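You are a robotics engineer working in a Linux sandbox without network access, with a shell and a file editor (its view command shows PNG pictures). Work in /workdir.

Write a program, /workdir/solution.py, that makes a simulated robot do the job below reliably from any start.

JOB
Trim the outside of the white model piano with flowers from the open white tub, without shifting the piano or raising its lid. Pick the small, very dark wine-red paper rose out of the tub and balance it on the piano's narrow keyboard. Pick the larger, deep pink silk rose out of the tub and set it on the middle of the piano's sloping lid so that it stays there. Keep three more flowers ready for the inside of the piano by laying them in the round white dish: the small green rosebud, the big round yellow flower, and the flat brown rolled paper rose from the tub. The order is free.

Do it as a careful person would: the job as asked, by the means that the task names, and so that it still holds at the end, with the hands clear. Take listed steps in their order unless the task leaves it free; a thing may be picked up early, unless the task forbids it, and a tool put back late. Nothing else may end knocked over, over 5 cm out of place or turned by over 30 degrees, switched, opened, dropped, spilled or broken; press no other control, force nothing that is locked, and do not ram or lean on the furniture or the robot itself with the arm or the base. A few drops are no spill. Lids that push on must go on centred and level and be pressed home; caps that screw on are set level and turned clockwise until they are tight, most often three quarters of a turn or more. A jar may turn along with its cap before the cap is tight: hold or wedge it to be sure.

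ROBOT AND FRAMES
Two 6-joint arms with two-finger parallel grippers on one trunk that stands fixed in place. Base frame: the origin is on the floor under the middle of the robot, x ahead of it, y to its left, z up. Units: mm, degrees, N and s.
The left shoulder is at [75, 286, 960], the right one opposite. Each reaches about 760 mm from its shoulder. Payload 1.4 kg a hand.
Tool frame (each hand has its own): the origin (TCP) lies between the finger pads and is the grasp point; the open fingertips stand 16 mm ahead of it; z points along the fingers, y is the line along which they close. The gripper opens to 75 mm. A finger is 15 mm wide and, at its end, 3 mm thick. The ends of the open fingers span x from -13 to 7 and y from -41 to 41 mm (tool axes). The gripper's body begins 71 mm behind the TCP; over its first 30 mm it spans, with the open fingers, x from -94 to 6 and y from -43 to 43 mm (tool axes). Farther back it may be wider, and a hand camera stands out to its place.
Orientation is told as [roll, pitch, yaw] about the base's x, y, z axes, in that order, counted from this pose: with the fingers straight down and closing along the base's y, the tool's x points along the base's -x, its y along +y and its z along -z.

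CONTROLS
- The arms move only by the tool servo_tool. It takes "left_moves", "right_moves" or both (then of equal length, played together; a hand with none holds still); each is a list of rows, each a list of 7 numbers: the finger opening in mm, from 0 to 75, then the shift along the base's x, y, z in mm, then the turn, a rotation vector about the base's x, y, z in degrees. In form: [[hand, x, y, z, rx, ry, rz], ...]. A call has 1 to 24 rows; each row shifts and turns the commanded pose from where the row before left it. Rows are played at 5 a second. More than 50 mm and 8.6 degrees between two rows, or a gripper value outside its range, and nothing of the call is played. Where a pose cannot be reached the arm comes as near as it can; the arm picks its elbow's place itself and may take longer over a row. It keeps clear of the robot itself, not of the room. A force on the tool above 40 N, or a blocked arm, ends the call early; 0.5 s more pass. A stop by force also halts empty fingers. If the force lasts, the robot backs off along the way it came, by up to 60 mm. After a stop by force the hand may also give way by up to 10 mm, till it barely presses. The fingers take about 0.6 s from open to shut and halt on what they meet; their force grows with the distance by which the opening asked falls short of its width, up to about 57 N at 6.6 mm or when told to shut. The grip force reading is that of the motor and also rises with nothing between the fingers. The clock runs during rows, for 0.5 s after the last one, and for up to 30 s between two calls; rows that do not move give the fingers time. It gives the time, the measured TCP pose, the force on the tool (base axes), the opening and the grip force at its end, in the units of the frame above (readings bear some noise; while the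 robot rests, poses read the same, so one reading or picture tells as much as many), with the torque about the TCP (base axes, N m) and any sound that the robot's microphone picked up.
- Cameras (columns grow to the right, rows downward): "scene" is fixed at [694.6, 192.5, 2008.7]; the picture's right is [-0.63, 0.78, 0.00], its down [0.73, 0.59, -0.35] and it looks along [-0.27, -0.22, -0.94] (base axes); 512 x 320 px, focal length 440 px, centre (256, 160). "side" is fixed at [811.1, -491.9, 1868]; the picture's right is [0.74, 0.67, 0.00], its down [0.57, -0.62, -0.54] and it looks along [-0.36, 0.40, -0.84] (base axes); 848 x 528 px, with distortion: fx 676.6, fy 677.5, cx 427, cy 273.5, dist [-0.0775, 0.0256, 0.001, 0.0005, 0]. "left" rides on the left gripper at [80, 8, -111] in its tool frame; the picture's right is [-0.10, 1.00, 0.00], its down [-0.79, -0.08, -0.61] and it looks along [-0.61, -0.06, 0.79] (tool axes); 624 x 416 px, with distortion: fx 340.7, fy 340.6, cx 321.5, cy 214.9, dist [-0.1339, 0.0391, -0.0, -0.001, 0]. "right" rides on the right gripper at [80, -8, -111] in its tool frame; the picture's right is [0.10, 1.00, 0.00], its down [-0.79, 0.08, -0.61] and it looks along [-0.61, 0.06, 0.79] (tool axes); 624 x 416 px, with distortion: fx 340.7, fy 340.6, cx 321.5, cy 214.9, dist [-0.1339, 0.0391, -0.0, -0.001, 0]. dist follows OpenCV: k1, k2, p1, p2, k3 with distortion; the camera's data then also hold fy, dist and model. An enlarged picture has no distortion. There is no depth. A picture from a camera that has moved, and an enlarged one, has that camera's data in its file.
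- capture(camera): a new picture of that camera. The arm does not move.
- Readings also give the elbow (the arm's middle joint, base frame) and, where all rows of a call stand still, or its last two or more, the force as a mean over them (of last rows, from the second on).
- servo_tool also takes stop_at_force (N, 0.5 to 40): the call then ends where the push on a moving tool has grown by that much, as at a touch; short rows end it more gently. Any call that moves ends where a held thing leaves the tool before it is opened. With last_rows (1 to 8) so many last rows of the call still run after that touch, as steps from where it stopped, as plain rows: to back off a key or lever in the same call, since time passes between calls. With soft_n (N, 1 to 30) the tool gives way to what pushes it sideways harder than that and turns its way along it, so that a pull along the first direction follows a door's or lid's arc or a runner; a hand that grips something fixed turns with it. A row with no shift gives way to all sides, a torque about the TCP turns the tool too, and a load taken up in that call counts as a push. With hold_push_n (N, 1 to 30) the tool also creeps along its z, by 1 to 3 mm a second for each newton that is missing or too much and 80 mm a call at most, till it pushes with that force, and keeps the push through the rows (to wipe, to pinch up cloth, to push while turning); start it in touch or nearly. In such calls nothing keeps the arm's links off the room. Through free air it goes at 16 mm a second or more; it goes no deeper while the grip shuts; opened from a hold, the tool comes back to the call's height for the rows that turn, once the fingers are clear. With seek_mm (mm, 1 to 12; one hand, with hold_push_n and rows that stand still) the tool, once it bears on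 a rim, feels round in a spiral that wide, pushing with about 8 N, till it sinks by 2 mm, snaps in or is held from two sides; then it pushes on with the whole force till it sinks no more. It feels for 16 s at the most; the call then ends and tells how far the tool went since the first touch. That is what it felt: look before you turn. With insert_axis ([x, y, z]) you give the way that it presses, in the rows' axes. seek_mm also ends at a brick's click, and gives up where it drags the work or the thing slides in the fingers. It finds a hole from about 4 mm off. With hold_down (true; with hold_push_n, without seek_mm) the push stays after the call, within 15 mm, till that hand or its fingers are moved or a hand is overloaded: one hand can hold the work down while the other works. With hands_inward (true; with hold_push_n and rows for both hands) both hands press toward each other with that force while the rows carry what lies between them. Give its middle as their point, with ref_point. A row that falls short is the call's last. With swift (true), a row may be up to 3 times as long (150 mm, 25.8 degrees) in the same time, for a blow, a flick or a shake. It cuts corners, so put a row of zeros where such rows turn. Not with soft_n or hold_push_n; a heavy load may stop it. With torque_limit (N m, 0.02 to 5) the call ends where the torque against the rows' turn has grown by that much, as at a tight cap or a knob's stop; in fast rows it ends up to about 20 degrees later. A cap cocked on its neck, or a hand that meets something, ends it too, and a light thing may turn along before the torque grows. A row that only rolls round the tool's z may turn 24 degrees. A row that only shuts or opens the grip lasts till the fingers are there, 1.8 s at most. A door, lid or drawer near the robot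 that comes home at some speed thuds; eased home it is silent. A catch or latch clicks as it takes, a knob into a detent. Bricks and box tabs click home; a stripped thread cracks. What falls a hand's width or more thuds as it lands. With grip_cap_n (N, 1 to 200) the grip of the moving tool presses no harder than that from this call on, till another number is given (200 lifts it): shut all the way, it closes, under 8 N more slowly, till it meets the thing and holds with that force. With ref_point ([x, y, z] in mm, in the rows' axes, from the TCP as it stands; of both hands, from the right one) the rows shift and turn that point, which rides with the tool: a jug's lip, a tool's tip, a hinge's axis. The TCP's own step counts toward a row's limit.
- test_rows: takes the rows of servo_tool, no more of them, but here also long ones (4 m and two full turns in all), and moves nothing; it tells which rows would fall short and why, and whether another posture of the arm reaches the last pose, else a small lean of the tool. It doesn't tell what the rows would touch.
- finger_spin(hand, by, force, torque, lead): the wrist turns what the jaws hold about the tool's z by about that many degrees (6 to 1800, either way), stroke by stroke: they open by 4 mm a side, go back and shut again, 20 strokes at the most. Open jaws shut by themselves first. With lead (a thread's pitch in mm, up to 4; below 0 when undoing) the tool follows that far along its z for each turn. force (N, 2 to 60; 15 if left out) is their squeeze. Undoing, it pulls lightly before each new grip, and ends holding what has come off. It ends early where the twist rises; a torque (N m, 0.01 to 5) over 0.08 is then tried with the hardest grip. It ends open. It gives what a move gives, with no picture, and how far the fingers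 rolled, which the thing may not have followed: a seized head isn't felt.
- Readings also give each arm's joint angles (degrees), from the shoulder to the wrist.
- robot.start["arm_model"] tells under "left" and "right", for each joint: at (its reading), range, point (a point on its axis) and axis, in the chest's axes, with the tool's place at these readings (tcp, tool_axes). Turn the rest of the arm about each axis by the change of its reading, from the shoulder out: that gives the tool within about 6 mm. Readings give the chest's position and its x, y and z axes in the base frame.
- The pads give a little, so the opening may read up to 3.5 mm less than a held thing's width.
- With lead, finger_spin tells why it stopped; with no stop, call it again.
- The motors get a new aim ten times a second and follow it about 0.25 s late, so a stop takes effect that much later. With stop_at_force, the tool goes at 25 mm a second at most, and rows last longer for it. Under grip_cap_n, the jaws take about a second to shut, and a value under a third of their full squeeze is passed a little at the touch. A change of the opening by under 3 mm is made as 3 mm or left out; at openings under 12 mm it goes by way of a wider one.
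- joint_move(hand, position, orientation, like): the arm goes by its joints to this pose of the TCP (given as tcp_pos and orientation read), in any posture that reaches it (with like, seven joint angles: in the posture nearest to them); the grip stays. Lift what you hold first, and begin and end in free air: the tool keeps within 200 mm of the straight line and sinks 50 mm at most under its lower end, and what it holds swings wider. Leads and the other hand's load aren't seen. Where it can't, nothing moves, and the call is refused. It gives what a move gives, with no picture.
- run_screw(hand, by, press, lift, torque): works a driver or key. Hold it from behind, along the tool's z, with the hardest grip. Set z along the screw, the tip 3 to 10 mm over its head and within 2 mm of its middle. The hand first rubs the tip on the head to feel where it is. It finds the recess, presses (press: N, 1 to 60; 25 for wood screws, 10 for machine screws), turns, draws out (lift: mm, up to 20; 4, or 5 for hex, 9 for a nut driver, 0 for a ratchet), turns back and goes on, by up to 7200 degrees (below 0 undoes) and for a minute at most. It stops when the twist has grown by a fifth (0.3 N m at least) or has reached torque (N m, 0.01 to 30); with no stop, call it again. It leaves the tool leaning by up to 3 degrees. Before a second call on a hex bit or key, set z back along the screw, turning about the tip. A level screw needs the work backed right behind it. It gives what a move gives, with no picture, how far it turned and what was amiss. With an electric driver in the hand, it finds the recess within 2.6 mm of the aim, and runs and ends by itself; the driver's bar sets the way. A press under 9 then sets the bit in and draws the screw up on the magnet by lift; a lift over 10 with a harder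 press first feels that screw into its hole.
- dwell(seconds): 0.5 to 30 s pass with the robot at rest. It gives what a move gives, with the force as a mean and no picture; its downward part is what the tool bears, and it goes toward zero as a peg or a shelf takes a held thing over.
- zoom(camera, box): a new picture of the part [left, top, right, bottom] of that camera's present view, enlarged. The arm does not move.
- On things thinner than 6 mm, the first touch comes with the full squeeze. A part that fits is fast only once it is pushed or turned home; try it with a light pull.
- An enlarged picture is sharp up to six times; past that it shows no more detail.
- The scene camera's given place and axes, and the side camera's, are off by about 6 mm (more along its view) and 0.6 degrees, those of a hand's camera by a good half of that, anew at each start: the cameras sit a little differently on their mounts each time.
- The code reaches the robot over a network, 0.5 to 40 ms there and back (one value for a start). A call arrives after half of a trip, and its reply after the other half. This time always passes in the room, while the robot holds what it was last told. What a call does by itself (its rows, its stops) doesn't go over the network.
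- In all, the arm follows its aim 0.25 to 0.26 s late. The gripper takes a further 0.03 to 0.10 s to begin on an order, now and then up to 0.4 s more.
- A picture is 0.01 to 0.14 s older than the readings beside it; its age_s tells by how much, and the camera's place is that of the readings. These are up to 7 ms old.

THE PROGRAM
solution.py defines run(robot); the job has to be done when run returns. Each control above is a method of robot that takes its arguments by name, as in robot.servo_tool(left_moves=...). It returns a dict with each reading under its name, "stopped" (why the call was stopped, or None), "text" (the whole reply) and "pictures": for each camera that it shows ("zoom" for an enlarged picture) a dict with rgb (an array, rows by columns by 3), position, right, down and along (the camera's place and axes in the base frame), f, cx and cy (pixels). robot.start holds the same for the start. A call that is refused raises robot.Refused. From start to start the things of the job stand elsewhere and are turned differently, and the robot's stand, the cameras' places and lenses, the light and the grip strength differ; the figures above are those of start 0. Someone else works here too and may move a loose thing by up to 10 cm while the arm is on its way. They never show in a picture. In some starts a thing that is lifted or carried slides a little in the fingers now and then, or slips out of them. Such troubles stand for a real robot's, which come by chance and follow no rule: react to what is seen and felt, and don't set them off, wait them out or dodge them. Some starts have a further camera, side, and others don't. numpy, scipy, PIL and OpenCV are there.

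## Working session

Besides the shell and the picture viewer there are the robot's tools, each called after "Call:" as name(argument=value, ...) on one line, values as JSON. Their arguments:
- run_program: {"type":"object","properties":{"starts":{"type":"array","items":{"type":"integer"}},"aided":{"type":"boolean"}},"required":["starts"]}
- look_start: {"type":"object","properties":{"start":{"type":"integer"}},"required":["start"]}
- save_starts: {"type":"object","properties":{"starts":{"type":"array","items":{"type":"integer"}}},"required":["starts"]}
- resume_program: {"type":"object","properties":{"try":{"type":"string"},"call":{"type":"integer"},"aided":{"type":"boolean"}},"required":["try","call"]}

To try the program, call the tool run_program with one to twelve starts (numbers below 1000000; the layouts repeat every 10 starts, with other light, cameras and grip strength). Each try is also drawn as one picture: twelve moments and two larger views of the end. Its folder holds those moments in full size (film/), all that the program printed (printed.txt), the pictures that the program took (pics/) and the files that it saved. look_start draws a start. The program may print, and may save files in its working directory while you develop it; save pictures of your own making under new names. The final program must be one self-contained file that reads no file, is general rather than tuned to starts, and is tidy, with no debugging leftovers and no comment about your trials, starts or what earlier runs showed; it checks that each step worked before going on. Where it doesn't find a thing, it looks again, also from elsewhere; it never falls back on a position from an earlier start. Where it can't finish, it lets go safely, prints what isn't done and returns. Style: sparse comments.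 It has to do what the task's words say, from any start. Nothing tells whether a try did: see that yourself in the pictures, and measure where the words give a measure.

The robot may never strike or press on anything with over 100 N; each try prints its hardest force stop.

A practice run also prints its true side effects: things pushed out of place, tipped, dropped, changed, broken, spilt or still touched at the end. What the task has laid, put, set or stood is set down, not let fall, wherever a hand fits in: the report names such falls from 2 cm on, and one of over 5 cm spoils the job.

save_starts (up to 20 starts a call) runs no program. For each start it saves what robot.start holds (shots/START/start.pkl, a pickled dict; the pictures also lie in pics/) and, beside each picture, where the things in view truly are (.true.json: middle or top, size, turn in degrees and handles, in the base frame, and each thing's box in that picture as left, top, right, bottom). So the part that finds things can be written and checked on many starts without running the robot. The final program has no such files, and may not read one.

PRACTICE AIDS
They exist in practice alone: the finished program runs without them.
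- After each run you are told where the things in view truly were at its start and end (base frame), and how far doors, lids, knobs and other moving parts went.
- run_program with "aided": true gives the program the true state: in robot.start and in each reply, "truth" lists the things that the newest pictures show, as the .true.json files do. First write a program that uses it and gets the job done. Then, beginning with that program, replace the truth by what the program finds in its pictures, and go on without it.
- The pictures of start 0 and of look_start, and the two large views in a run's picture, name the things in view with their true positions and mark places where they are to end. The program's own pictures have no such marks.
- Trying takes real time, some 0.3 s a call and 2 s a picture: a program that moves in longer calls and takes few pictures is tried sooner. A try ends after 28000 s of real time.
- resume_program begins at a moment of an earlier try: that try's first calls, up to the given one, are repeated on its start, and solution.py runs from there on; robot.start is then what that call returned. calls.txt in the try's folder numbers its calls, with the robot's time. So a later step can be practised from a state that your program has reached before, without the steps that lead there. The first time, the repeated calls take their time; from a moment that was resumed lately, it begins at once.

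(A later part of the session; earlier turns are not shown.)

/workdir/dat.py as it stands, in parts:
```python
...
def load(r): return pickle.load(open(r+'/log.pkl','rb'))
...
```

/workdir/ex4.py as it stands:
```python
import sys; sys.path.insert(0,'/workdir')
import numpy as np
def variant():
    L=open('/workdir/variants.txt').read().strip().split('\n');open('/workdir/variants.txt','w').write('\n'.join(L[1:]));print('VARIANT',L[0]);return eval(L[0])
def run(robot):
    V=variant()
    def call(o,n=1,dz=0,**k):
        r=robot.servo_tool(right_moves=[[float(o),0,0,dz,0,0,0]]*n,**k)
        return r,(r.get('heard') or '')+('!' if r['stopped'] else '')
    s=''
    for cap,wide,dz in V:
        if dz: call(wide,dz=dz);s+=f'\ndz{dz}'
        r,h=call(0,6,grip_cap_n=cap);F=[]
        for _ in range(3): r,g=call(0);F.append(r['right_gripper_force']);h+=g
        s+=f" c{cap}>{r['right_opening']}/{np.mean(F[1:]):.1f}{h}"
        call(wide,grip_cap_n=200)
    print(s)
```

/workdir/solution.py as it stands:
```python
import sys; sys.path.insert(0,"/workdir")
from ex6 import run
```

```bash
cd /workdir && cat src/10_base.py src/20_chain.py src/30_calib.py
```

```text
"""Trims the model piano with two roses and lays three more flowers in the dish.

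The hand cameras are located by matching the table's grain against a top view from the scene
camera, which corrects the arms' readings. Units are mm and degrees, in the base frame.
"""
from contextlib import suppress
from dataclasses import dataclass, field, replace
from functools import lru_cache
from itertools import islice, product

import cv2
import numpy as np
from scipy.ndimage import distance_transform_edt, map_coordinates
from scipy.optimize import least_squares
from scipy.spatial.transform import Rotation

UP = np.array([0.0, 0.0, 1.0])
CIRCLE = np.array([[np.cos(a), np.sin(a), 0] for a in np.radians(range(0, 360, 30))])
FINGERS_DOWN = np.diag([-1.0, 1.0, -1.0])
HANDS = ("right", "left")
FULL_OPENING = 75
HOVER = 35.0
TABLE_GUESS = 760.0
WORK_AREA = np.array([[150.0, -350.0], [830.0, 430.0]])


class Trouble(Exception):
    """A step did not work."""


def norm(v):
    return np.linalg.norm(v, axis=-1)


def turn(vector):
    return Rotation.from_rotvec(vector, degrees=True).as_matrix()


def turn_vector(matrix):
    return Rotation.from_matrix(matrix).as_rotvec(degrees=True)


def attitude(yaw, tilt=0.0, roll=0.0):
    """Tool axes with the fingertips swung forward by tilt, heading along yaw."""
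    return turn([0, 0, yaw]) @ turn([0, -tilt, 0]) @ turn([roll, 0, 0]) @ FINGERS_DOWN


def lifted(xy, z):
    xy = np.asarray(xy, float)[..., :2]
    return np.concatenate([xy, np.broadcast_to(z, xy.shape[:-1])[..., None]], -1)


def blur(image, sigma):
    return cv2.GaussianBlur(image, (0, 0), sigma)


@dataclass
class Pose:
    p: np.ndarray
    R: np.ndarray

    def __call__(self, points):
        return np.asarray(points, float) @ self.R.T + self.p

    def __matmul__(self, other):
        return Pose(self(other.p), self.R @ other.R)

    def local(self, points):
        return (np.asarray(points, float) - self.p) @ self.R

    def inverse(self):
        return Pose(-self.p @ self.R, self.R.T)

    def shifted(self, shift):
        return Pose(self.p + shift, self.R)

    def moved(self, step):
        return Pose(self.p + step[:3], turn(step[3:]) @ self.R)

    def step_to(self, other):
        return np.r_[other.p - self.p, turn_vector(other.R @ self.R.T)]


@dataclass
class View:
    """A picture without distortion, with the pose of its camera."""
    rgb: np.ndarray
    f: float
    centre: np.ndarray
    pose: Pose

    @staticmethod
    def of(picture):
        axes = Rotation.from_matrix(np.array([picture[k] for k in ("right", "down", "along")]).T)
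        return View(picture["rgb"], picture["f"], np.array([picture["cx"], picture["cy"]]) - 0.5,
                    Pose(np.array(picture["position"], float), axes.as_matrix()))

    @property
    def size(self):
        return np.array(self.rgb.shape[1::-1])

    def project(self, points):
        q = self.pose.local(points)
        return self.f * q[..., :2] / np.maximum(q[..., 2:], 1.0) + self.centre

    def sees(self, points, margin=0):
        uv = self.project(points)
        return ((uv >= margin) & (uv <= self.size - 1 - margin)).all(-1)

    def rays(self, uv):
        return lifted((np.asarray(uv) - self.centre) / self.f, 1.0) @ self.pose.R.T

    def hit(self, uv, z):
        rays = self.rays(uv)
        return self.pose.p + rays * ((z - self.pose.p[2]) / np.minimum(rays[..., 2:], -1e-3))

    def scale(self, point):
        """Pixels per mm at a point."""
        return self.f / self.pose.local(point)[..., 2]

    def top_view(self, grid, z, image=None):
        """The picture laid on the level z, and where that is valid."""
        image = self.rgb if image is None else image
        lens = np.array([[self.f, 0, self.centre[0]], [0, self.f, self.centre[1]], [0, 0, 1]])
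        plane = np.c_[[0, grid.cell, 0], [grid.cell, 0, 0], lifted(grid.origin, z) - self.pose.p]
        warp = lens @ self.pose.R.T @ plane
        how = dict(dsize=grid.shape[::-1], flags=cv2.INTER_LINEAR | cv2.WARP_INVERSE_MAP)
        valid = cv2.warpPerspective(np.full(image.shape[:2], 255, np.uint8), warp, **how) == 255
        rows, cols = np.ogrid[:grid.shape[0], :grid.shape[1]]
        valid &= warp[2, 0] * cols + warp[2, 1] * rows + warp[2, 2] > 0
        return cv2.warpPerspective(image, warp, **how), valid


@dataclass
class Grid:
    """A raster on a level: rows run along x, columns along y."""
    origin: np.ndarray
    shape: tuple
    cell: float

    @staticmethod
    def over(low, high, cell):
        low = np.asarray(low, float)
        return Grid(low, tuple(int(n) for n in np.ceil((high - low) / cell)), cell)

    def index(self, points):
        return (np.asarray(points)[..., :2] - self.origin) / self.cell

    def point(self, index):
        return self.origin + np.asarray(index) * self.cell

    def points(self):
        return self.point(np.moveaxis(np.indices(self.shape), 0, -1))

    def fill(self, outline):
        mask = np.zeros(self.shape, np.uint8)
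        cv2.fillPoly(mask, [np.int32(self.index(outline)[:, ::-1] * 16)], 1, shift=4)
        return mask


def sample(image, uv):
    return map_coordinates(image, [uv[..., 1], uv[..., 0]], order=1, mode="nearest")


def spread(corners, spacing):
    """Evenly spaced points along a polyline."""
    corners = np.asarray(corners, float)
    run = np.r_[0, np.cumsum(norm(np.diff(corners, axis=0)))]
    return np.stack([np.interp(np.arange(0, run[-1], spacing), run, c) for c in corners.T], -1)


def contrast(image, uv, offset):
    """How much brighter the picture is on one side of a chain of pixels than on the other."""
    along = np.gradient(uv, axis=-2)
    across = along[..., ::-1] * [1, -1] * offset / norm(along)[..., None]
    return sample(image, uv + across) - sample(image, uv - across)


def best_of(score, middle, reach, step):
    """Maximises a score, which takes rows of parameters, on a grid and then on finer ones."""
    middle, reach, step = (np.array(v, float) for v in (middle, reach, step))
    for _ in range(6):
        axes = [np.arange(-n, n + 1) * s for n, s in zip(np.round(reach / step), step)]
        tries = middle + np.stack(np.meshgrid(*axes), -1).reshape(-1, len(axes))
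        scores = np.concatenate([score(part) for part in np.array_split(tries, len(tries) // 500 + 1)])
        middle, reach, step = tries[scores.argmax()], np.minimum(reach, step), step / 2
    return middle, scores.max()


class Chain:
    """Kinematics of one arm, in terms of its readings."""
    JOINTS = [0, 1, 3, 4, 5, 6]

    def __init__(self, start, hand):
        model = {k: np.array(v) for k, v in start["arm_model"][hand].items()}
        chest = Pose(np.array(start["chest position"]), np.array(start["chest axes"]).T)
        self.rest, self.limits = model["at"][self.JOINTS], model["range"][self.JOINTS]
        self.points = chest(model["point"][self.JOINTS])
        axes = model["axis"][self.JOINTS] @ chest.R.T
        self.axes = axes / norm(axes)[:, None]
        self.tool = chest @ Pose(model["tcp"], Rotation.from_matrix(model["tool_axes"].T).as_matrix())

    def forward(self, q):
        """The tool's pose, its change per degree of each joint, and each joint's lever for gravity."""
        shift, rotation, axes, points = np.zeros(3), np.eye(3), [], []
        for axis, point, step in zip(self.axes, self.points, turn(self.axes * (q - self.rest)[:, None])):
            axes.append(rotation @ axis)
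            points.append(rotation @ point + shift)
            rotation = rotation @ step
            shift = points[-1] - rotation @ point
        tool, axes, points = Pose(shift, rotation) @ self.tool, np.array(axes), np.array(points)
        jacobian = np.vstack([np.radians(np.cross(axes, tool.p - points)).T, axes.T])
        return tool, jacobian, np.cross(axes, points[-1] - points)[:, 2] / 300

    def solve(self, pose, q=None):
        """Joint angles for a pose, regardless of their limits; None if it is too far."""
        q = np.array(self.rest if q is None else q, float)
        for _ in range(25):
            tool, jacobian, _ = self.forward(q)
            miss = tool.step_to(pose)
            if norm(miss) < 0.02:
                return q
            step = np.linalg.solve(jacobian.T @ jacobian + 1e-4 * np.eye(6), jacobian.T @ miss)
            q += step * min(1.0, 25 / np.abs(step).max())
            q[2] = max(q[2], 0.0)
        return None

    def leeway(self, q):
        return -np.inf if q is None else min((q - self.limits[:, 0]).min(), (self.limits[:, 1] - q).min())


def grain(image, valid):
    """The fine pattern of a top view, freed from light and shade."""
    weight = valid.astype(np.float32)
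    level = np.log(image.astype(np.float32).mean(2) + 8) * weight
    fine, coarse = (blur(level, s) / (blur(weight, s) + 1e-6) for s in (1.0, 3.3))
    detail = (fine - coarse) * weight
    return detail / (np.sqrt(blur(detail ** 2, 4)) + 0.003)


class TableMap:
    """The table's grain as the scene camera shows it."""
    PATCH = 16

    def __init__(self, view, z):
        self.grid, self.z, self.view = Grid.over(*WORK_AREA, 0.6), z, view
        self.grain = grain(*view.top_view(self.grid, z))

    def window(self, points, margin=0):
        index = self.grid.index(points)
        low = np.clip(np.floor(index.min(0)) - margin, 0, self.grid.shape).astype(int)
        high = np.clip(np.ceil(index.max(0)) + margin, 0, self.grid.shape).astype(int)
        return np.s_[low[0]:high[0], low[1]:high[1]], Grid(self.grid.point(low), tuple(high - low), self.grid.cell)

    def pairs(self, view, search):
        """Spots of the table where a view shows them, and where the map has them."""
        half, reach = self.PATCH, int(search / self.grid.cell)
        spots = view.hit(np.mgrid[0.03:0.98:26j, 0.04:0.8:17j].reshape(2, -1).T * view.size, self.z)
        index = np.unique(np.round(self.grid.index(spots[footprint(view, spots) < 2.8]) / 12) * 12, axis=0)
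        index = index[((index > half + reach) & (index < np.array(self.grid.shape) - half - reach)).all(1)]
        pairs = []
        if len(index):
            window, part = self.window(self.grid.point(index), half + 2)
            image, valid = view.top_view(part, self.z)
            pattern = grain(image, valid)
        for i, j in index.astype(int):
            a, b = i - window[0].start, j - window[1].start
            patch = np.s_[a - half:a + half, b - half:b + half]
            if not valid[patch].all():
                continue
            around = self.grain[i - half - reach:i + half + reach, j - half - reach:j + half + reach]
            score = cv2.matchTemplate(around, pattern[patch], cv2.TM_CCOEFF_NORMED)
            _, best, _, (v, u) = cv2.minMaxLoc(score)
            if best > 0.42 and 0 < min(u, v) and max(u, v) < 2 * reach:
                ridge = (score > 0.7 * best).sum() > 40
                fine = peak_offset(*score[u - 1:u + 2, v]), peak_offset(*score[u, v - 1:v + 2])
                if not ridge:
                    pairs.append([[i, j], [i + u - reach + fine[0], j + v - reach + fine[1]]])
        return lifted(self.grid.point(np.reshape(pairs, (-1, 2, 2))), self.z).swapaxes(0, 1)

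    def match(self, view, search):
        """Pixels of a view and the scene camera's pixels of the same spots on the table."""
        for radius in (search, 3):
            seen, mapped = self.pairs(view, radius)
            if len(seen) < 10:
                return None
            _, agree = cv2.findHomography(seen[:, :2].copy(), mapped[:, :2].copy(), cv2.RANSAC, 0.6 + radius / 40)
            if agree is None or agree.sum() < 10:
                return None
            pixels, mapped = view.project(seen[agree.ravel() > 0]), mapped[agree.ravel() > 0]

            def misses(step):
                moved = replace(view, pose=view.pose.moved(step))
                return np.r_[(moved.hit(pixels, self.z) - mapped)[:, :2].ravel(), step / [30, 30, 30, 5, 5, 5]]

            fit = least_squares(misses, np.zeros(6), loss="soft_l1", f_scale=0.4)
            view = replace(view, pose=view.pose.moved(fit.x))
        good = norm(fit.fun[:-6].reshape(-1, 2)) < 0.9
        return (pixels[good], self.view.project(mapped[good])) if good.sum() >= 10 else None


def footprint(view, points):
    """Length on the table that one pixel covers at these points."""
    return norm(points - view.pose.p) ** 2 / np.abs(view.pose.p[2] - points[..., 2]) / view.f


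def peak_offset(before, peak, after):
    return 0.5 * (before - after) / np.minimum(before - 2 * peak + after, -1e-9)


class Calibration:
    """Kalman filter for the scene camera's error, the table's height and the errors of the arms.

    An arm's share: joint offsets, sag, its base's pose, the camera's twist, and passing play.
    """
    ROOM = np.array([7, 7, 10, 0.6, 0.6, 0.6, 40])
    ARM = np.array([0.4, 0.5, 0.5, 2.5, 2.5, 2.5, 0.4, 0.4, 1.2, 2.0, 2.0, 2.0, 0.2, 0.2,
                    0.35, 0.35, 0.35, 0.8, 0.8, 0.5, 0.12, 0.12, 0.15])

    def __init__(self, table):
        self.state = np.zeros(7 + 2 * len(self.ARM))
        self.cover = np.diag(np.r_[self.ROOM, self.ARM, self.ARM] ** 2)
        self.guess, self.last, self.free = table, {}, np.arange(7)

    @property
    def table(self):
        return self.guess + self.state[6]

    def share(self, hand):
        return 7 + len(self.ARM) * HANDS.index(hand) + np.arange(len(self.ARM))

    def fading(self, hand, tool):
        step = self.last.get(hand, tool).step_to(tool)
        return np.exp(-(norm(step[:3]) + 3 * norm(step[3:])) / 150)

    def effects(self, chain, q):
        tool, jacobian, lever = chain.forward(q)
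        base_tilt = np.vstack([np.radians(np.cross(np.eye(3)[:2], tool.p - chain.points[0])).T, np.eye(3, 2)])
        return np.hstack([jacobian, (jacobian * lever)[:, 1:4], np.eye(6, 3), base_tilt,
                          np.vstack([np.zeros((3, 3)), tool.R]), np.eye(6)])

    def error(self, hand, chain, q, tool):
        """The step from the tool's read pose to its true one."""
        share = self.state[self.share(hand)]
        share[-6:] *= self.fading(hand, tool)
        return self.effects(chain, q) @ share

    def scene(self, view):
        return replace(view, pose=view.pose.moved(self.state[:6]))

    def update(self, hand, chain, q, tool, view, scene_view, pixels, scene_pixels):
        """Takes in matched pixels; the view's pose is that of its camera in the tool's frame."""
        play, keep = self.share(hand)[-6:], np.ones(len(self.state))
        keep[play] = self.fading(hand, tool)
        state, cover = self.state * keep, self.cover * np.outer(keep, keep)
        cover[play, play] += (1 - keep[play] ** 2 + 0.05) * self.ARM[-6:] ** 2
        link = np.zeros((13, len(state)))
        link[:6, self.share(hand)], link[6 + self.free, self.free] = self.effects(chain, q), 1
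        link = link[:6 + len(self.free)]
        prior, scatter = link @ state, link @ cover @ link.T
        whiten = np.linalg.inv(np.linalg.cholesky(scatter))

        def misses(x):
            room = np.r_[x[6:], state[len(self.free):7]]
            seen = replace(view, pose=tool.moved(x[:6]) @ view.pose)
            spots = seen.hit(pixels, self.guess + room[6])
            mapped = replace(scene_view, pose=scene_view.pose.moved(room[:6])).hit(scene_pixels, self.guess + room[6])
            noise = 0.15 + 0.2 * footprint(seen, spots)
            return np.r_[whiten @ (x - prior), ((spots - mapped)[:, :2] / noise[:, None]).ravel()]

        fit = least_squares(misses, prior, method="lm")
        if np.sqrt(np.mean(fit.fun[len(prior):] ** 2)) > 1.5 or norm(fit.fun[:len(prior)]) > 9:
            return False
        gain = cover @ link.T @ np.linalg.inv(scatter)
        self.state = state + gain @ (fit.x - prior)
        self.cover = cover - gain @ (scatter - np.linalg.inv(fit.jac.T @ fit.jac)) @ gain.T
        self.last[hand] = tool
        return True

    def fix_room(self):
        """From here on the scene camera and the table define the frame."""
        room = self.cover[:, :7]
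        self.cover = self.cover - room @ np.linalg.solve(room[:7], room.T)
        self.free = np.arange(0)


def mount_error(views):
    """How far a hand camera sits from its told place, judged by the outline of the open fingers."""
    view, image = views[0], blur(np.mean([v.rgb.mean(2) for v in views], 0), 0.8)
    edge = spread([[5, 45.2, -8], [5, 40.8, 16], [5, 38.1, 16], [-6, 37.7, 15], [-28, 38.2, -10]], 1.0)

    def score(shifts):
        shifts = (shifts @ view.pose.R.T)[:, None]
        return np.mean([np.tanh(-side * contrast(image, view.project(edge * [1, side, 1] - shifts), 1.0) / 25)
                        for side in (-1, 1)], axis=(0, 2))

    shift, fit = best_of(score, [0, 0, 0], [12, 12, 15], [1, 1, 3])
    if fit < 0.6:
        raise Trouble("a hand camera does not show its fingers")
    return view.pose.R @ shift
```

```bash
cd /workdir && cat src/50_bench.py src/55_sight.py src/60_plan.py
```

```text
@dataclass(frozen=True)
class Kind:
    name: str
    hue: float
    radius: float
    height: float
    bite: float  # how far behind the fingertips its middle is held
    squeeze: float


PINK = Kind("pink silk rose", 15, 21.5, 30, 9, 1.5)
WINE = Kind("wine-red paper rose", 34, 14, 23, 6.5, 1.0)
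YELLOW = Kind("yellow flower", 76, 21.5, 29, 7, 1.5)
GREEN = Kind("green rosebud", 89, 13, 26, 6, 1.5)
ROLLED = Kind("rolled paper rose", 73, 12, 15, 3, 2.0)
KINDS = (YELLOW, PINK, WINE, GREEN, ROLLED)


@dataclass
class Flower:
    kind: Kind
    middle: np.ndarray
    ellipse: np.ndarray

    def half_width(self, direction):
        direction = direction[..., :2] / (norm(direction[..., :2])[..., None] + 1e-9)
        return np.sqrt(np.einsum("...i,ij,...j", direction, self.ellipse, direction))

    def distance(self, points):
        offset = points - self.middle
        return prism(norm(offset[..., :2]) - self.half_width(offset), offset[..., 2] - self.kind.height / 2)


def prism(side, top):
    """Distance from an upright body, given those from its side and from its top."""
    return np.hypot(np.maximum(side, 0), np.maximum(top, 0)) + np.minimum(np.maximum(side, top), 0)


def box_side(points, middle, half, radius=0.0):
    x, y = np.moveaxis(np.abs(points[..., :2] - middle) - half + radius, -1, 0)
    return prism(x, y) - radius


def rounded_box(half, radius):
    angles = np.radians([90 * quarter + a for quarter in range(4) for a in range(0, 91, 15)])
    corners = np.repeat([[1, 1], [-1, 1], [-1, -1], [1, -1]], 7, axis=0) * (np.array(half) - radius)
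    points = corners + radius * np.c_[np.cos(angles), np.sin(angles)]
    return spread(np.vstack([points, points[:1]]), 2.0)


class Piano:
    """Frame: x along the keys to the lid's high side, y from the wall behind the keys to the tail."""
    name, YAWS, LEAST_FIT = "piano", 360, 0.25
    KEYS, SLOPE = 61.0, 11.9
    LID = np.array([(-80.3, -4), (-73, -4), (-71, 0), (63, 0), (65, -4), (69.3, -4), (69.3, 40), (68, 48), (64, 55),
                    (55, 61), (43, 69), (36, 77), (32.5, 85), (31.5, 95), (31.5, 155), (30, 167), (26, 180),
                    (20, 190), (10, 200), (0, 204.5), (-12, 207), (-25, 208), (-40, 206.5), (-52, 203.5),
                    (-62, 198), (-70, 191), (-76, 182), (-79, 172), (-80.3, 160), (-80.3, -4)])
    BLACK_KEYS = [-71.2 + 6.78 * k for k in range(1, 21) if k % 7 in (1, 2, 4, 5, 6)]

    def __init__(self):
        edge = spread(self.LID, 2.0)
        self.outline = lifted(edge, self.lid_height(edge))
        self.grid = Grid.over([-200, -150], np.array([200, 330]), 1.0)
        inside = self.grid.fill(self.LID)
        self.side = distance_transform_edt(1 - inside) - distance_transform_edt(inside)

    def lid_height(self, points):
        return 113 + (np.clip(points[..., 0], -80, 70) + 21.7) * np.tan(np.radians(self.SLOPE))

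    def lid_side(self, points):
        return sample(self.side, self.grid.index(points)[..., ::-1])

    def ground(self, points):
        keys = np.where(box_side(points, [0, -12], [76, 13.5]) < 0, self.KEYS, 0)
        return np.where(self.lid_side(points) < 0, self.lid_height(points), keys)

    def distance(self, points):
        z = points[..., 2]
        over_lid = z - self.lid_height(points)
        return np.min([prism(self.lid_side(points), over_lid),
                       prism(box_side(points, [0, -12], [76, 13.5]), z - self.KEYS),
                       prism(box_side(np.abs(points) * [1, -1, 1], [74.5, -12], [2, 16]), z - 85)
                       + 99 * (points[..., 1] > 4),
                       prism(box_side(points, [44, 38], [27, 36]), over_lid - 4),
                       prism(box_side(points, [2, 178], [21, 29]), over_lid - 4),
                       *(prism(box_side(points, [-73, y], [23, 13]), over_lid - 5) for y in (41, 133))], axis=0)


class Tub:
    name, YAWS = "tub", 180
    FLOOR, RIM, HALF = 3.0, 58.0, np.array([104.0, 68.0])
    outline = lifted(rounded_box(HALF, 28), RIM)

    def side(self, points):
        return box_side(points, [0, 0], self.HALF, 28)

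    def ground(self, points):
        return np.where(self.side(points) < 0, self.FLOOR, 0)

    def distance(self, points):
        side, z = self.side(points), points[..., 2]
        wall = np.maximum(side, -side - np.interp(z, [0, self.RIM], [8.5, 5]))
        return np.minimum(prism(wall, z - self.RIM), prism(side, z - self.FLOOR))


class Dish:
    name, YAWS, LEAST_FIT = "dish", 1, 0.6
    FLOOR, RIM, FLAT, RADIUS = 8.0, 24.0, 32.0, 55.0
    outline = lifted(rounded_box([RADIUS, RADIUS], RADIUS - 0.01), RIM)

    def ground(self, points):
        return np.interp(norm(points[..., :2]), [self.FLAT, self.RADIUS], [self.FLOOR, self.RIM], right=0)

    def distance(self, points):
        out, z = norm(points[..., :2]), points[..., 2]
        slope = np.arctan2(self.RIM - self.FLOOR, self.RADIUS - self.FLAT)
        wall = (z - self.FLOOR) * np.cos(slope) - (out - self.FLAT) * np.sin(slope)
        return np.maximum(np.minimum(z - self.FLOOR, wall), prism(out - self.RADIUS, z - self.RIM))


PIANO, TUB, DISH = Piano(), Tub(), Dish()


class Bench:
    """What is known to stand on the table."""

    def __init__(self, table):
        self.table, self.places, self.flowers = table, {}, {}

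    def ground(self, points):
        heights = [thing.ground(pose.local(points)) for thing, pose in self.places.items()]
        return self.table + np.max([np.zeros(points.shape[:-1]), *heights], axis=0)

    def distance(self, points, without=None):
        return np.min([points[..., 2] - self.table,
                       *(thing.distance(pose.local(points)) for thing, pose in self.places.items()),
                       *(flower.distance(points) for kind, flower in self.flowers.items() if kind != without)], axis=0)

    def shows(self, eye, flower):
        """Whether nothing that is known hides any part of the flower from this point."""
        radius, length = flower.kind.radius, norm(eye - flower.middle)
        share = np.arange(2.5 * radius, min(length, 220), 4.0) / length
        line = flower.middle + (eye - flower.middle) * share[:, None]
        return (self.distance(line, flower.kind) > radius * (1 - share) + 5).all()

    def resting(self, view, pixel, height):
        """The farthest unhidden point on a line of sight that lies that high above its ground."""
        line = view.hit(pixel, self.table + height + np.arange(135, -0.01, -0.5)[:, None])
        below = line[:, 2] - height < self.ground(line) + 0.26
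        entries = np.flatnonzero(below & ~np.r_[False, below[:-1]])
        unhidden = np.minimum.accumulate(self.distance(line))[entries] > -3
        return line[entries[max(unhidden.sum() - 1, 0)]]


def brightness(rgb, sigma):
    return np.log(blur(rgb.astype(np.float32).mean(2), sigma) + 8)


def chroma(rgb, valid, sigma=1.2):
    """Redness and yellowness, relative to the mostly neutral surroundings."""
    r, g, b = np.moveaxis(np.log(blur(rgb.astype(np.float32), sigma) + 6), -1, 0)
    tint = np.dstack([r - g, (r + g) / 2 - b])
    return (tint - np.median(tint[valid], axis=0)) * valid[..., None]


def placed(points, tries):
    """Points of a thing for each row of x, y, z and yaw."""
    cos, sin = np.cos(np.radians(tries[:, 3:])), np.sin(np.radians(tries[:, 3:]))
    x, y, z = points.T
    return np.stack([cos * x - sin * y, sin * x + cos * y, z + 0 * cos], -1) + tries[:, None, :3]


def stance(pose):
    return np.r_[pose.p, np.degrees(np.arctan2(pose.R[1, 0], pose.R[0, 0]))]


def standing(row):
    return Pose(row[:3], turn([0, 0, row[3]]))


def fit_outline(view, thing, near, shown=slice(None)):
    """A light thing's pose near a guess, and how much of its outline shows."""
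    scale = view.scale(near.p)
    level = brightness(view.rgb, max(0.7 * scale, 0.8))

    def score(tries):
        edge = view.project(placed(thing.outline, tries))
        return np.tanh(contrast(level, edge, max(scale, 1.0)) / 0.12)[:, shown].mean(1)

    row, fit = best_of(score, stance(near), [5, 5, 0, 3 * (thing.YAWS > 1)], [1.25, 1.25, 1, 0.75])
    return standing(row), fit


def search_outline(view, thing, table):
    """Likely poses of a light thing anywhere in the work area."""
    grid = Grid.over(*WORK_AREA + [[-80], [80]], 2.0)
    image, valid = view.top_view(grid, table + thing.outline[:, 2].mean(), blur(view.rgb, 1.0))
    slope = np.dstack(np.gradient(brightness(image, 1.3))) * cv2.erode(np.uint8(valid), np.ones((9, 9)))[..., None]
    slope = np.float32(slope / (norm(slope)[..., None] + 0.03))
    middle, found = thing.outline[:, :2].mean(0), []
    half = int(norm(thing.outline[:, :2] - middle).max() / grid.cell) + 2
    for yaw in range(0, thing.YAWS, 3):
        rotation = turn([0, 0, yaw])[:2, :2]
        edge = (thing.outline[:, :2] - middle) @ rotation.T
        stencil = np.zeros((2 * half + 1, 2 * half + 1, 2), np.float32)
        np.add.at(stencil, tuple(np.int32(np.round(edge / grid.cell) + half).T), np.gradient(edge, axis=0)[:, ::-1] * [-1, 1])
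        score = cv2.matchTemplate(slope, stencil, cv2.TM_CCORR)
        spot = np.unravel_index(score.argmax(), score.shape)
        found.append((score.max(), *(grid.point(np.add(spot, half)) - rotation @ middle), table, yaw))
    return [standing(np.array(row[1:])) for row in sorted(found, reverse=True)[:2]]


def fit_keys(view, near):
    """The piano's pose from its black keys, and how well they show."""
    scale = view.scale(near([0, -8, Piano.KEYS]))
    level = brightness(view.rgb, 0.3 * scale)
    pairs = [[(x + side * 0.9, y), (x + side * 2.6, y)] for x in Piano.BLACK_KEYS for side in (-1, 1) for y in (-4, -7, -10)]
    pairs += [[(x + dx, -11.4), (x + dx, -14.6)] for x in Piano.BLACK_KEYS for dx in (-0.9, -0.3, 0.3, 0.9)]
    black, white = lifted(pairs, Piano.KEYS - 0.3).swapaxes(0, 1)
    sight = view.pose.p - near([0, -8, Piano.KEYS])
    axes = np.array([[*near.R[:, 0], 0], [*near.R[:, 1], 0], [*sight / sight[2], 0], [0, 0, 0, 1]])

    def score(tries):
        rows = stance(near) + tries @ axes
        step = sample(level, view.project(placed(white, rows))) - sample(level, view.project(placed(black, rows)))
        return np.tanh(step / 0.7).mean(1)

    row, fit = best_of(score, np.zeros(4), [5, 7, 3, 1.5], [0.7, 1, 1, 0.75])
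    return standing(stance(near) + row @ axes), fit


def facing(view, point):
    """A frame at the point whose z points at the camera."""
    z = (view.pose.p - point) / norm(view.pose.p - point)
    y = np.cross(z, view.pose.R[:, 1])
    y /= norm(y)
    return Pose(np.asarray(point, float), np.c_[np.cross(y, z), y, z])


def find_blob(view, kind, near, reach, taken=()):
    """Points that cover a flower's silhouette, on the plane through near that faces the camera."""
    frame = facing(view, near)
    extent = reach + 2.2 * kind.radius
    grid = Grid.over([-extent, -extent], np.array([extent, extent]), 0.6 if reach < 50 else 1.0)
    image, valid = replace(view, pose=frame.inverse() @ view.pose).top_view(grid, 0)
    if not valid.any():
        return None
    tint, hue = chroma(image, valid, 0.7 / grid.cell), np.radians(kind.hue)
    along, across = tint @ [np.cos(hue), np.sin(hue)], tint @ [-np.sin(hue), np.cos(hue)]
    member = np.float32(np.clip((along - 0.08) / 0.12, 0, 1) * (np.abs(across) < 0.02 + 0.3 * along))
    spots = grid.points()
    for other in taken:
        sight = frame.local(other.middle) - frame.local(view.pose.p)
        spot = sight[:2] * norm(view.pose.p - near) / -sight[2]
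        member[norm(spots - spot) < other.kind.radius] = 0
    size = kind.radius / grid.cell
    ring = norm(np.moveaxis(np.mgrid[-int(1.6 * size):int(1.6 * size) + 1, -int(1.6 * size):int(1.6 * size) + 1], 0, -1)) / size
    core, rim = ring < 0.8, (ring > 1.2) & (ring < 1.6)
    score = cv2.filter2D(member, -1, np.float32(core / core.sum() - 1.3 * rim / rim.sum())) * (norm(spots) <= reach)
    for _ in range(6):
        peak = np.unravel_index(score.argmax(), score.shape)
        if score[peak] < 0.4:
            break
        away = norm(spots - spots[peak]) / kind.radius
        score[away < 1] = 0
        mean = np.array([along[away < 0.7].mean(), across[away < 0.7].mean()])
        if mean[0] < 0.17 or abs(np.degrees(np.arctan2(mean[1], mean[0]))) > 9:
            continue
        mask = cv2.morphologyEx(np.uint8((member > 0.5) & (away < 1.45)), cv2.MORPH_OPEN, np.ones((3, 3)))
        outlines = cv2.findContours(cv2.morphologyEx(mask, cv2.MORPH_CLOSE, np.ones((5, 5))), cv2.RETR_EXTERNAL, cv2.CHAIN_APPROX_NONE)[0]
        if outlines:
            mask = cv2.fillConvexPoly(np.zeros_like(mask), cv2.convexHull(max(outlines, key=cv2.contourArea)), 1)
            return frame(lifted(spots[mask > 0], 0.0))
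    return None


def shift_between(before, after, middle, radius):
    """How far a held thing has moved across the line of sight between two pictures, and how sure that is."""
    frame = facing(before, middle)
    grid = Grid.over([-radius - 14] * 2, np.array([radius + 14] * 2), 0.4)
    old, new = (replace(view, pose=frame.inverse() @ view.pose).top_view(grid, 0)[0] for view in (before, after))
    old, new = (brightness(image, 1.0) - brightness(image, 6.0) for image in (old, new))
    core = np.s_[35:-35, 35:-35]
    score = cv2.matchTemplate(new, old[core], cv2.TM_CCOEFF_NORMED, mask=np.uint8(norm(grid.points()) < radius)[core])
    peak = np.unravel_index(score.argmax(), score.shape)
    return frame.R @ lifted((np.array(peak) - 35) * grid.cell, 0.0), score[peak]


@lru_cache
def hand_shape(hand, opening):
    """Points on the gripper in the tool's frame, and the share of the usual margin that each can do without."""
    points = []
    for z in (16, 12, 7, 1, -6, -14, -22, -30, -38, -46, -54):
        front = np.interp(z, [-54, -48, -38, -27, 16], [-96, -73, -53, -43, -5])
        thickness = np.interp(z, [-54, -35, -10, 16], [19, 16, 7.5, 3])
        points += [(x, side * (opening / 2 + t), z) for x in np.linspace(front, 6.5, int((6.5 - front) / 9) + 2)
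                   for side in (-1, 1) for t in (0, thickness)]
    points += [(x, y, z) for x in (-96, -62, -28, 7) for y in np.linspace(-44, 44, 7) for z in (-56, -78, -101)]
    middle = 8 if hand == "left" else -8
    camera = spread([(-15, -117), (71, -117), (88.5, -104), (101, -123), (84, -138)], 9.0)
    points += [(x, middle + y, z) for x, z in camera for y in (-15, 0, 15)]
    points = np.array(points, float)
    return points, np.interp(points[:, 2], [-10, 12], [0, 4])


@dataclass
class Site:
    """Where a flower is to stand: its foot's pose, on what, and the side from which it comes in."""
    foot: Pose
    cost: float = 0.0
    thing: object = None
    away: np.ndarray = field(default_factory=lambda: np.zeros(3))


@dataclass
class Hold:
    """A way to have the hand at a flower; middle is the flower's middle in the tool's frame."""
    cost: float
    pose: Pose
    lean: tuple
    opening: int
    middle: np.ndarray
    width: float
    site: Site
    rise: float = HOVER

    @property
    def hover(self):
        return self.pose.shifted(UP * self.rise + self.site.away * 10)


@dataclass
class Plan:
    """A transfer of one flower, with the corners of the way to it and of the way with it."""
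    arm: Arm
    flower: Flower
    grasp: Hold
    setting: Hold
    approach: list = None
    carry: list = None

    @property
    def cost(self):
        tilt, roll = self.grasp.lean
        return self.grasp.cost + self.setting.cost + 0.03 * tilt + 0.1 * abs(roll)


def cheapest_first(options):
    return sorted(options, key=lambda option: option.cost)


class Planner:
    MARGIN = 3.5
    LEANS = [(tilt, roll) for tilt in range(0, 46, 5) for roll in (0, -6, 6, -12, 12)]

    def __init__(self, bench):
        self.bench = bench

    def room(self, arm, poses, opening, kind=None):
        points, spare = hand_shape(arm.hand, opening)
        return (self.bench.distance(np.array([pose(points) for pose in poses]), kind) + spare).min(1)

    def holds(self, arm, flower, lean, middles, site):
        """The best hold for each heading that has room."""
        kind, (x, y, _), found = flower.kind, flower.middle - arm.chain.points[0], []
        slant = kind.height * abs(np.sin(np.radians(lean[1])))
        for swing in range(-60, 61, 10):
            axes = attitude(np.degrees(np.arctan2(y, x)) + swing, *lean)
            width, options = 2 * flower.half_width(axes[:, 1]), []
            axes = site.foot.R @ axes
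            for (gap, gap_cost), (middle, cost) in product(((7.5, 0), (4, 2)), middles):
                pose, opening = Pose(flower.middle - axes @ middle, axes), int(min(width + 2 * gap + slant, FULL_OPENING))
                room = self.room(arm, [pose], opening, kind)[0]
                if room > self.MARGIN:
                    cost += site.cost + gap_cost + 40 * np.exp(-room / 2.5) + 0.02 * abs(swing) + 0.15 * width
                    options.append(Hold(cost, pose, lean, opening, middle, width, site))
                if room > 7:
                    break
            found += cheapest_first(options)[:1]
        return found

    def in_sight(self, arm, flower, hold):
        """The hold, begun from high enough for the hand's camera to see the whole flower."""
        eye = hold.pose(arm.mount.p)
        for rise in np.arange(HOVER, 90, 6):
            if self.bench.shows(eye + UP * rise, flower):
                return replace(hold, rise=rise, cost=hold.cost + 0.04 * (rise - HOVER))
        return replace(hold, cost=hold.cost + 3)

    def best_in_reach(self, arm, holds):
        return next((h for h in cheapest_first(holds) if arm.reaches(h.pose) and arm.reaches(h.hover, 2)), None)

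    def transfer(self, arm, flower, sites):
        """The best plan by which this arm takes a flower and sets it down, as it stood, at one of the sites."""
        kind, plans = flower.kind, []
        origin = Site(Pose(flower.middle - UP * kind.height / 2, np.eye(3)))
        middles = [(np.array([0.5, 0, 16 - bite]), cost) for bite, cost in ((kind.bite, 0), (kind.bite - 2, 5 if kind == WINE else 2))]
        for lean in self.LEANS:
            grasps = [self.in_sight(arm, flower, hold) for hold in self.holds(arm, flower, lean, middles, origin)]
            grasp = self.best_in_reach(arm, grasps)
            if grasp is None:
                continue
            settings = []
            for site in sites:
                placed_flower = Flower(kind, site.foot(UP * kind.height / 2), np.eye(2) * (grasp.width / 2) ** 2)
                settings += self.holds(arm, placed_flower, lean, [(grasp.middle, 0)], site)
            setting = self.best_in_reach(arm, settings)
            if setting:
                plans.append(Plan(arm, flower, grasp, setting))
        for plan in cheapest_first(plans):
            grasp = plan.grasp
            plan.approach = self.route(arm, arm.pose, grasp.hover, grasp.opening)
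            plan.carry = self.route(arm, grasp.pose, plan.setting.hover, int(grasp.width), kind, grasp.middle)
            if plan.approach and plan.carry:
                return plan
        return None

    def route(self, arm, start, goal, opening, kind=None, load=None, insist=False):
        """The two corners of a low way up, over and down; load is a held flower's middle in the tool's frame."""

        def room(poses):
            space = self.room(arm, poses, opening, kind)
            if load is not None:
                space = np.minimum(space, self.bench.distance(np.array([p(load) for p in poses]), kind) - kind.radius)
            return space.min()

        def raised(pose, z):
            outward = np.cross(pose.p - arm.chain.points[0], UP)
            for lean in range(0, 25, 6):
                corner = Pose(lifted(pose.p, max(z, pose.p[2])), turn(outward / norm(outward) * lean) @ pose.R)
                if arm.reaches(corner):
                    return corner
            return None

        best = (-np.inf, None)
        for z in np.arange(50, 240, 10) + self.bench.table:
            up, down = raised(start, z), raised(goal, z)
            if up is None or down is None:
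                continue
            over, legs = [up, *between(up, down, 10)], between(start, up, 10) + between(down, goal, 10)
            slack = min(room(over) - 14, room(legs) - min(room([start, goal]), 6) + 0.5)
            if slack > (best[0] if insist else 0) and all(arm.reaches(pose, 1.5) for pose in over[::4]):
                best = (slack, [up, down])
                if slack > 0:
                    break
        return best[1]
```

```bash
cd /workdir && cat harness.py stub.py tr.py sv.py rp.py t11.py; ls runs | tail -20
```

```text
import sys,pickle,time,traceback
import numpy as np
np.set_printoptions(suppress=True,precision=1,linewidth=200)
import main
SHORT={'wine-red paper rose':'wine','pink silk rose':'pink','green rosebud':'green','yellow ranunculus':'yellow','rolled paper rose':'rolled','trinket dish':'dish','flower tub':'tub','model piano':'piano'}
class Spy:
    def __init__(s,robot,out):
        s.r=robot;s.start=robot.start;s.Refused=robot.Refused;s.n=0;s.out=out;s.T={};s.N={};s.log=[]
    def __getattr__(s,name):
        def f(**k):
            r=getattr(s.r,name)(**k);s.n+=1
            s.log.append((name,k,{a:({c:{x:y for x,y in p.items() if x!='rgb'} for c,p in b.items()} if a=='pictures' else b) for a,b in r.items()}))
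            if r.get('stopped'): s.out('STOPPED',r['stopped'])
            for a in r:
                if 'sound' in a or 'heard' in a: s.out('SOUND',r[a])
            t=r.get('truth') or []
            for x in (t.get('things',[]) if isinstance(t,dict) else t):
                n=SHORT.get(x['name'])
                if n:
                    v=np.r_[x['centre'],x.get('yaw',0),x.get('tilt',0)]
                    s.N[n]=v
                    if n in s.T and (np.abs(v-s.T[n])>[0.9,0.9,0.9,2,2]).any(): s.out('   true',n,v.round().astype(int))
                    elif n in s.T: continue
                    s.T[n]=v
            return r
        return f
def run(robot):
    f=open('trace.txt','w');t0=time.time()
    def out(*w):
        if w[0]=='@':
            n=[v for k,v in SHORT.items() if k.split()[0]==w[1].split()[0]][0]
            if n not in spy.N: return
            w=('  @',n,'true-est',spy.N[n][:3]-w[2],'tilt',int(spy.N[n][4]),*w[3:])
        print(spy.n,*w,file=f,flush=True)
    jobs=[];init=main.Job.__init__
    def hook(j,r): jobs.append(j);init(j,r)
    main.Job.__init__=hook
    spy=Spy(robot,out);main.trace=out
    main.print=lambda *w:(out('PRINT',*w),print(*w))
    try: main.run(spy)
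    except Exception: out(traceback.format_exc());raise
    finally:
        out('real',round(time.time()-t0),'cpu',round(time.process_time()))
        pickle.dump((robot.start,spy.log),open('log.pkl','wb'))
        main.Job.__init__=init
        j=jobs[0].survey;pickle.dump(dict(cal=j.calibration.__dict__,mount={h:a.mount for h,a in j.arms.items()}),open('job.pkl','wb'))
import sys; sys.path.insert(0,'/workdir')
from harness import run
import sys,glob,re
r=sorted(glob.glob(f'/workdir/runs/{sys.argv[1]}*'))[0]
lo,hi=(int(sys.argv[2]),int(sys.argv[3])) if len(sys.argv)>3 else (0,99999)
out=[];g=[]
for l in open(r+'/trace.txt'):
    w=l.split()
    if not w or not w[0].isdigit(): out.append(l.rstrip());continue
    if not lo<=int(w[0])<=hi: continue
    if w[1]=='grip': out.append(f'{w[0]} GRIP {w[2]}:{w[3]}');continue
    if w[1]=='true' and g: g.append('('+w[2][0]+' '+' '.join(re.findall(r'-?\d+',l)[1:])+')');continue
    if g: out.append('  grip '+' '.join(g));g=[]
    if w[1]=='true':
        s='('+w[2]+' '+' '.join(re.findall(r'-?\d+',l)[1:])+')'
        if out and out[-1].startswith('  T'): out[-1]+=s
        else: out.append(f'  T{w[0]} '+s)
        continue
    out.append(re.sub(r'\s+',' ',l).replace('[ ','[').replace(' ]',']')[:150])
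print('\n'.join(o if len(o)<420 else o[:200]+' ... '+o[-200:] for o in out))
import sys,glob,pickle
from mont import mont
def files(r):
    start,log=pickle.load(open(r+'/log.pkl','rb'))
    fs=sorted(f for f in glob.glob(r+'/pics/*.png') if not f.split('/')[-1].startswith('000'))
    fs.sort(key=lambda f:int(f.split('/')[-1].split('_')[0]))
    calls=[i+1 for i,(n,k,rep) in enumerate(log) if n in('zoom','capture')]
    return dict(zip(calls[::-1],fs[::-1]))
if __name__=='__main__':
    r=sorted(glob.glob(f'/workdir/runs/{sys.argv[1]}*'))[0]
    F=files(r);ns=[min(F,key=lambda c:abs(c-int(n)+.1)) for n in sys.argv[2:]]
    mont([F[n] for n in ns],'/workdir/v/a.png',3 if len(ns)>4 else 2,.8 if len(ns)>4 else .9,labels=[str(n) for n in ns])
import pickle,glob,cv2,numpy as np
import main
from main import *
from sv import files
from mont import mont
np.set_printoptions(suppress=True,precision=1,linewidth=200)
def bgr(x): return np.ascontiguousarray(np.clip(x,0,255).astype('u1')[...,::-1])
class Replay:
    class Refused(Exception): pass
    def __init__(s,run,at=0):
        s.dir=sorted(glob.glob(f'/workdir/runs/{run}*'))[0];s.start,s.log=pickle.load(open(s.dir+'/log.pkl','rb'));s.F=files(s.dir);s.n=at
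    def reply(s,n):
        r=dict(s.log[n-1][2])
        if n in s.F: r['pictures']={c:{**p,'rgb':cv2.imread(s.F[n])[...,::-1].copy()} for c,p in r['pictures'].items()}
        return r
    def __getattr__(s,name):
        def f(**k):
            s.n+=1;assert s.log[s.n-1][0]==name,(s.n,name,s.log[s.n-1][0]);return s.reply(s.n)
        return f
    def captures(s): return [i+1 for i,x in enumerate(s.log) if x[0]=='capture']
    def job(s):
        J=Job(s);j=J.survey;j.job=J;d=pickle.load(open(s.dir+'/job.pkl','rb'));j.calibration.__dict__.update(d['cal']);j.bench.table=j.calibration.table
        for h,a in j.arms.items(): a.mount=d['mount'][h]
        return j
    def scene(s,j,call):
        s.n=call-1;j.scene=j.calibration.scene(sharp_scene(s,0.62 if call==s.captures()[0] else 0.9));return j.scene
from dat import *
import main
main.trace=lambda *w:None
D=pickle.load(open('cal9.pkl','rb'))
class R: pass
def mkjob(i):
    z,S,H,T=D[i];r=R();r.start=load(RUNS[i])[0];J=Job(r);J.bench.table=z;s=J.survey;s.scene=S
    for h,a in J.arms.items(): a.read=s.PARK[h];a.q=a.chain.solve(a.read)
    s.find_all();return J
yw=lambda P:round(float(np.degrees(np.arctan2(-P.R[0,1],P.R[1,1]))))
def show(J,p,t):
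    a,g,s,k=p.arm,p.grasp,p.setting,p.flower.kind
    print(k.name[:6],a.hand,g.lean,'yaw',yw(g.pose),yw(s.pose),'open',g.opening,s.opening,'bite',16-g.middle[2],'room',J.planner.room(a,[g.pose],g.opening,k),J.planner.room(a,[s.pose],s.opening,k),'rise',g.rise,'vis',int(J.bench.shows(g.hover(a.mount.p),p.flower)),s.site.foot.p.round(),'elb',a.joints(g.pose)[2].round(),'z',p.approach[1].p[2].round(),p.carry[0].p[2].round(),round(time.time()-t,1))
K=dict(p=PINK,w=WINE,r=ROLLED,g=GREEN,y=YELLOW)
if __name__=='__main__':
  for i in map(int,sys.argv[2:]):
    J=mkjob(i);print('--',i,J.bench.places[TUB].p,[[J.arms[h].reaches(p) for p in P] for h,P in Survey.OVERLOOKS.items()] if i==0 else '')
    for k in [K[c] for c in sys.argv[1]]:
      for _ in range(2):
        t=time.time();p=J.plan(k);show(J,p,t)
        J.bench.flowers[k]=replace(J.bench.flowers[k],middle=p.setting.site.foot(UP*k.height/2))
        if p.setting.site.thing: break
049_start0
050_start0
051_start0
052_start0
053_start0
054_start0
054_start1
054_start12
054_start14
055_start1
056_start1
057_start1
058_start1
059_start1
060_start1
061_start1
062_start1
063_start1
064_start12
065_start14
```

```bash
cd /workdir && python tr.py 054_start12 | tail -40; cat ex6.py | head -60; cat revive.py
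```

```text
115 place 15 off [-1.5 -0.6 -0.6] 
116 @ rolled true-est [7.4 -0.8 -2.1] tilt 1 shift [0. 0. 0.] 0.72 drop 0.0 N 4.9 24 
  T117 (rolled 327 -144 780 -17 1)(rolled 328 -144 781 -17 0)
118 place 5 off [-0.7 0.1 0.3] 
119 @ rolled true-est [7. -1.3 -1.9] tilt 0 shift [0. 0. 0.] 0.69 drop 0.0 N 4.6 24 
  T120 (rolled 328 -144 776 -17 0)(rolled 335 -140 780 -17 1)(rolled 328 -144 776 -17 0)
122 place 0.8 off [-1.3 -0.2 -0.4] 
135 PLAN green rosebud right (10, 0) 41 bite 6.0 4.7 11.3 [304.2 -116.1 770.5] 
  T137 (green 444 11 773 97 0)
138 sighted None 
138 PRINT the green rosebud is no longer where it was; looking again 
149 PLAN green rosebud right (35, 0) 40 bite 6.0 5.6 10.2 [304.2 -116.1 770.5] 
153 sighted [-0.5 -1.6 -0.6] 
155 sighted [-0.6 -1.6 -0.5] 
155 pick 35.0 off [-0.6 1.7 0.7] 
157 sighted [-0.5 -1.5 -0.2] 
157 pick 14 off [-1. 1.4 -0.] 
161 sighted [-0.4 -1.5 -0.1] 
161 pick 0 off [-0.7 1.1 -0.8] 
  T167 (green 443 12 773 99 0)
168 GRIP 20:2.6
168 @ green true-est [6.7 0.6 -2.5] tilt 0 held [0.4 -0. 10.6] 20 
  T169 (green 443 12 810 99 0)
170 @ green true-est [6. 1.1 -2.5] tilt 0 shift [0. 0. 0.] 1.0 drop 0.0 N 2.6 20 
  T171 (green 313 -113 815 76 1)
172 @ green true-est [6.6 2.1 -2.8] tilt 1 shift [-0.3 0.4 -0.2] 0.85 drop -0.4 N 2.2 20 
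172 check dish 0.78 0.92 [-0.1 0.2 0.] 
  T173 (green 312 -114 812 76 1)(green 309 -116 811 76 1)(green 309 -117 812 76 2)(green 308 -118 813 76 2)(green 307 -119 813 76 2)(green 307 -119 812 76 2)(green 307 -119 813 76 2)
181 place 15 off [-3.3 -4.8 16.4] 
182 @ green true-est [6.3 1.7 -2.2] tilt 2 shift [-0.3 0. -0.2] 0.83 drop -0.4 N 2.6 20 
  T183 (green 306 -120 813 76 2)(green 305 -122 813 76 3)(green 305 -121 813 76 3)(green 305 -121 812 76 3)(green 304 -122 812 77 3)(green 305 -122 812 77 3)(green 305 -121 812 77 3)(green 305 -121 814 77 3)(green 305 -121 813 77 2)
191 place 5 off [-4.6 -7.2 27.4] 
192 @ green true-est [6.4 1.7 -2.8] tilt 2 shift [0. 0. 0.] 0.84 drop 0.0 N 2.6 20 
  T193 (green 305 -123 811 77 3)(green 305 -123 812 76 3)(green 304 -124 812 76 3)
196 place 0.8 off [-7. -8.6 30.4] 
  T197 (green 327 -119 783 105 99)
209 PLAN yellow flower right (0, 0) 58 bite 7.0 7.5 21.4 [349.2 -113.1 777.2] 
213 PRINT stopped: row 1 steps farther than a row can; nothing moved 
213 PRINT not in place: yellow flower, wine-red paper rose 
213 real 301 cpu 46 
import sys,pickle; sys.path.insert(0,'/workdir')
import numpy as np
from ex4 import variant
def run(robot):
    V=variant();start,log=pickle.load(open('/workdir/runs/054_start1/log.pkl','rb'));S=[]
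    def call(rows,**k):
        r=robot.servo_tool(left_moves=[list(map(float,x)) for x in rows],**k)
        t=[x for x in r.get('truth',[]) if 'pink' in x['name']]
        d=np.round(np.subtract(t[0]['centre'],r['left_tcp_pos'])).astype(int) if t else [0,0,0]
        S.append(f"{r['clock']:.0f}:{r['left_opening']}/{r['left_gripper_force']}({d[0]},{d[1]},{d[2]}){r.get('heard') or ''}{'!'*bool(r['stopped'])}")
        return r['stopped'] and r['left_opening']<30
    if 'cap' in V:
        if V.get('dz'): call([[56,0,0,V['dz'],0,0,0]]+[[56]+[0]*6]*2)
        call([[0]*7]*9,grip_cap_n=V['cap']);call([[0]*7]*2)
        call([[0,0,0,15,0,0,0]]*V.get('up',10))
    for k in range(V['n']):
        if call([[V.get('o',0),0,V['a']*(-1)**k,0,0,0,0]]*V.get('rows',6)): break
    print(*S)
import pickle,glob,numpy as np
import main
from main import *
np.set_printoptions(suppress=True,precision=1,linewidth=200)
main.trace=lambda *w:None
class Fake:
    def __init__(s,robot,start): s.r=robot;s.start=start;s.last={}
    def __getattr__(s,n):
        def f(**k):
            s.last=getattr(s.r,n)(**k);return s.last
        return f
    def true(s,name):
        for x in s.last.get('truth',[]):
            if name in x['name']: return np.r_[x['centre'],x['yaw'],x['tilt']]
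def revive(robot,run,call):
    start,log=pickle.load(open(glob.glob(f'/workdir/runs/{run}*')[0]+'/log.pkl','rb'))
    f=Fake(robot,start);job=Job(f)
    for n,k,rep in log[:call]:
        if n=='servo_tool':
            for h,a in job.arms.items():
                for row in k.get(h+'_moves',[]): a.command=a.command.moved(np.array(row[1:]));a.opening=row[0]
                a.note(rep)
                if rep['stopped']: a.command=a.read
    return job,f
```

```bash
cd /workdir && cat > ex7.py <<'E'
import sys,pickle; sys.path.insert(0,'/workdir')
import numpy as np
def run(robot):
    start,log=pickle.load(open('/workdir/runs/054_start12/log.pkl','rb'))
    rows=log[170][1]['right_moves']+log[172][1]['right_moves']
    rows=[r for r in rows if any(r[1:])]
    print(len(rows))
    r=robot.test_rows(right_moves=rows[:24])
    print({k:v for k,v in r.items() if k!='truth' and 'left' not in k})
    r=robot.test_rows(right_moves=[[0,0,0,-10,0,0,0]])
    print(r['text'])
    for n in (171,173,174,181,183,191,196):
        if log[n-1][0]=='servo_tool': print(n,log[n-1][2]['text'][:500])
E
echo "import sys; sys.path.insert(0,'/workdir')
from ex7 import run" > solution.py
```

```text
(no output)
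```

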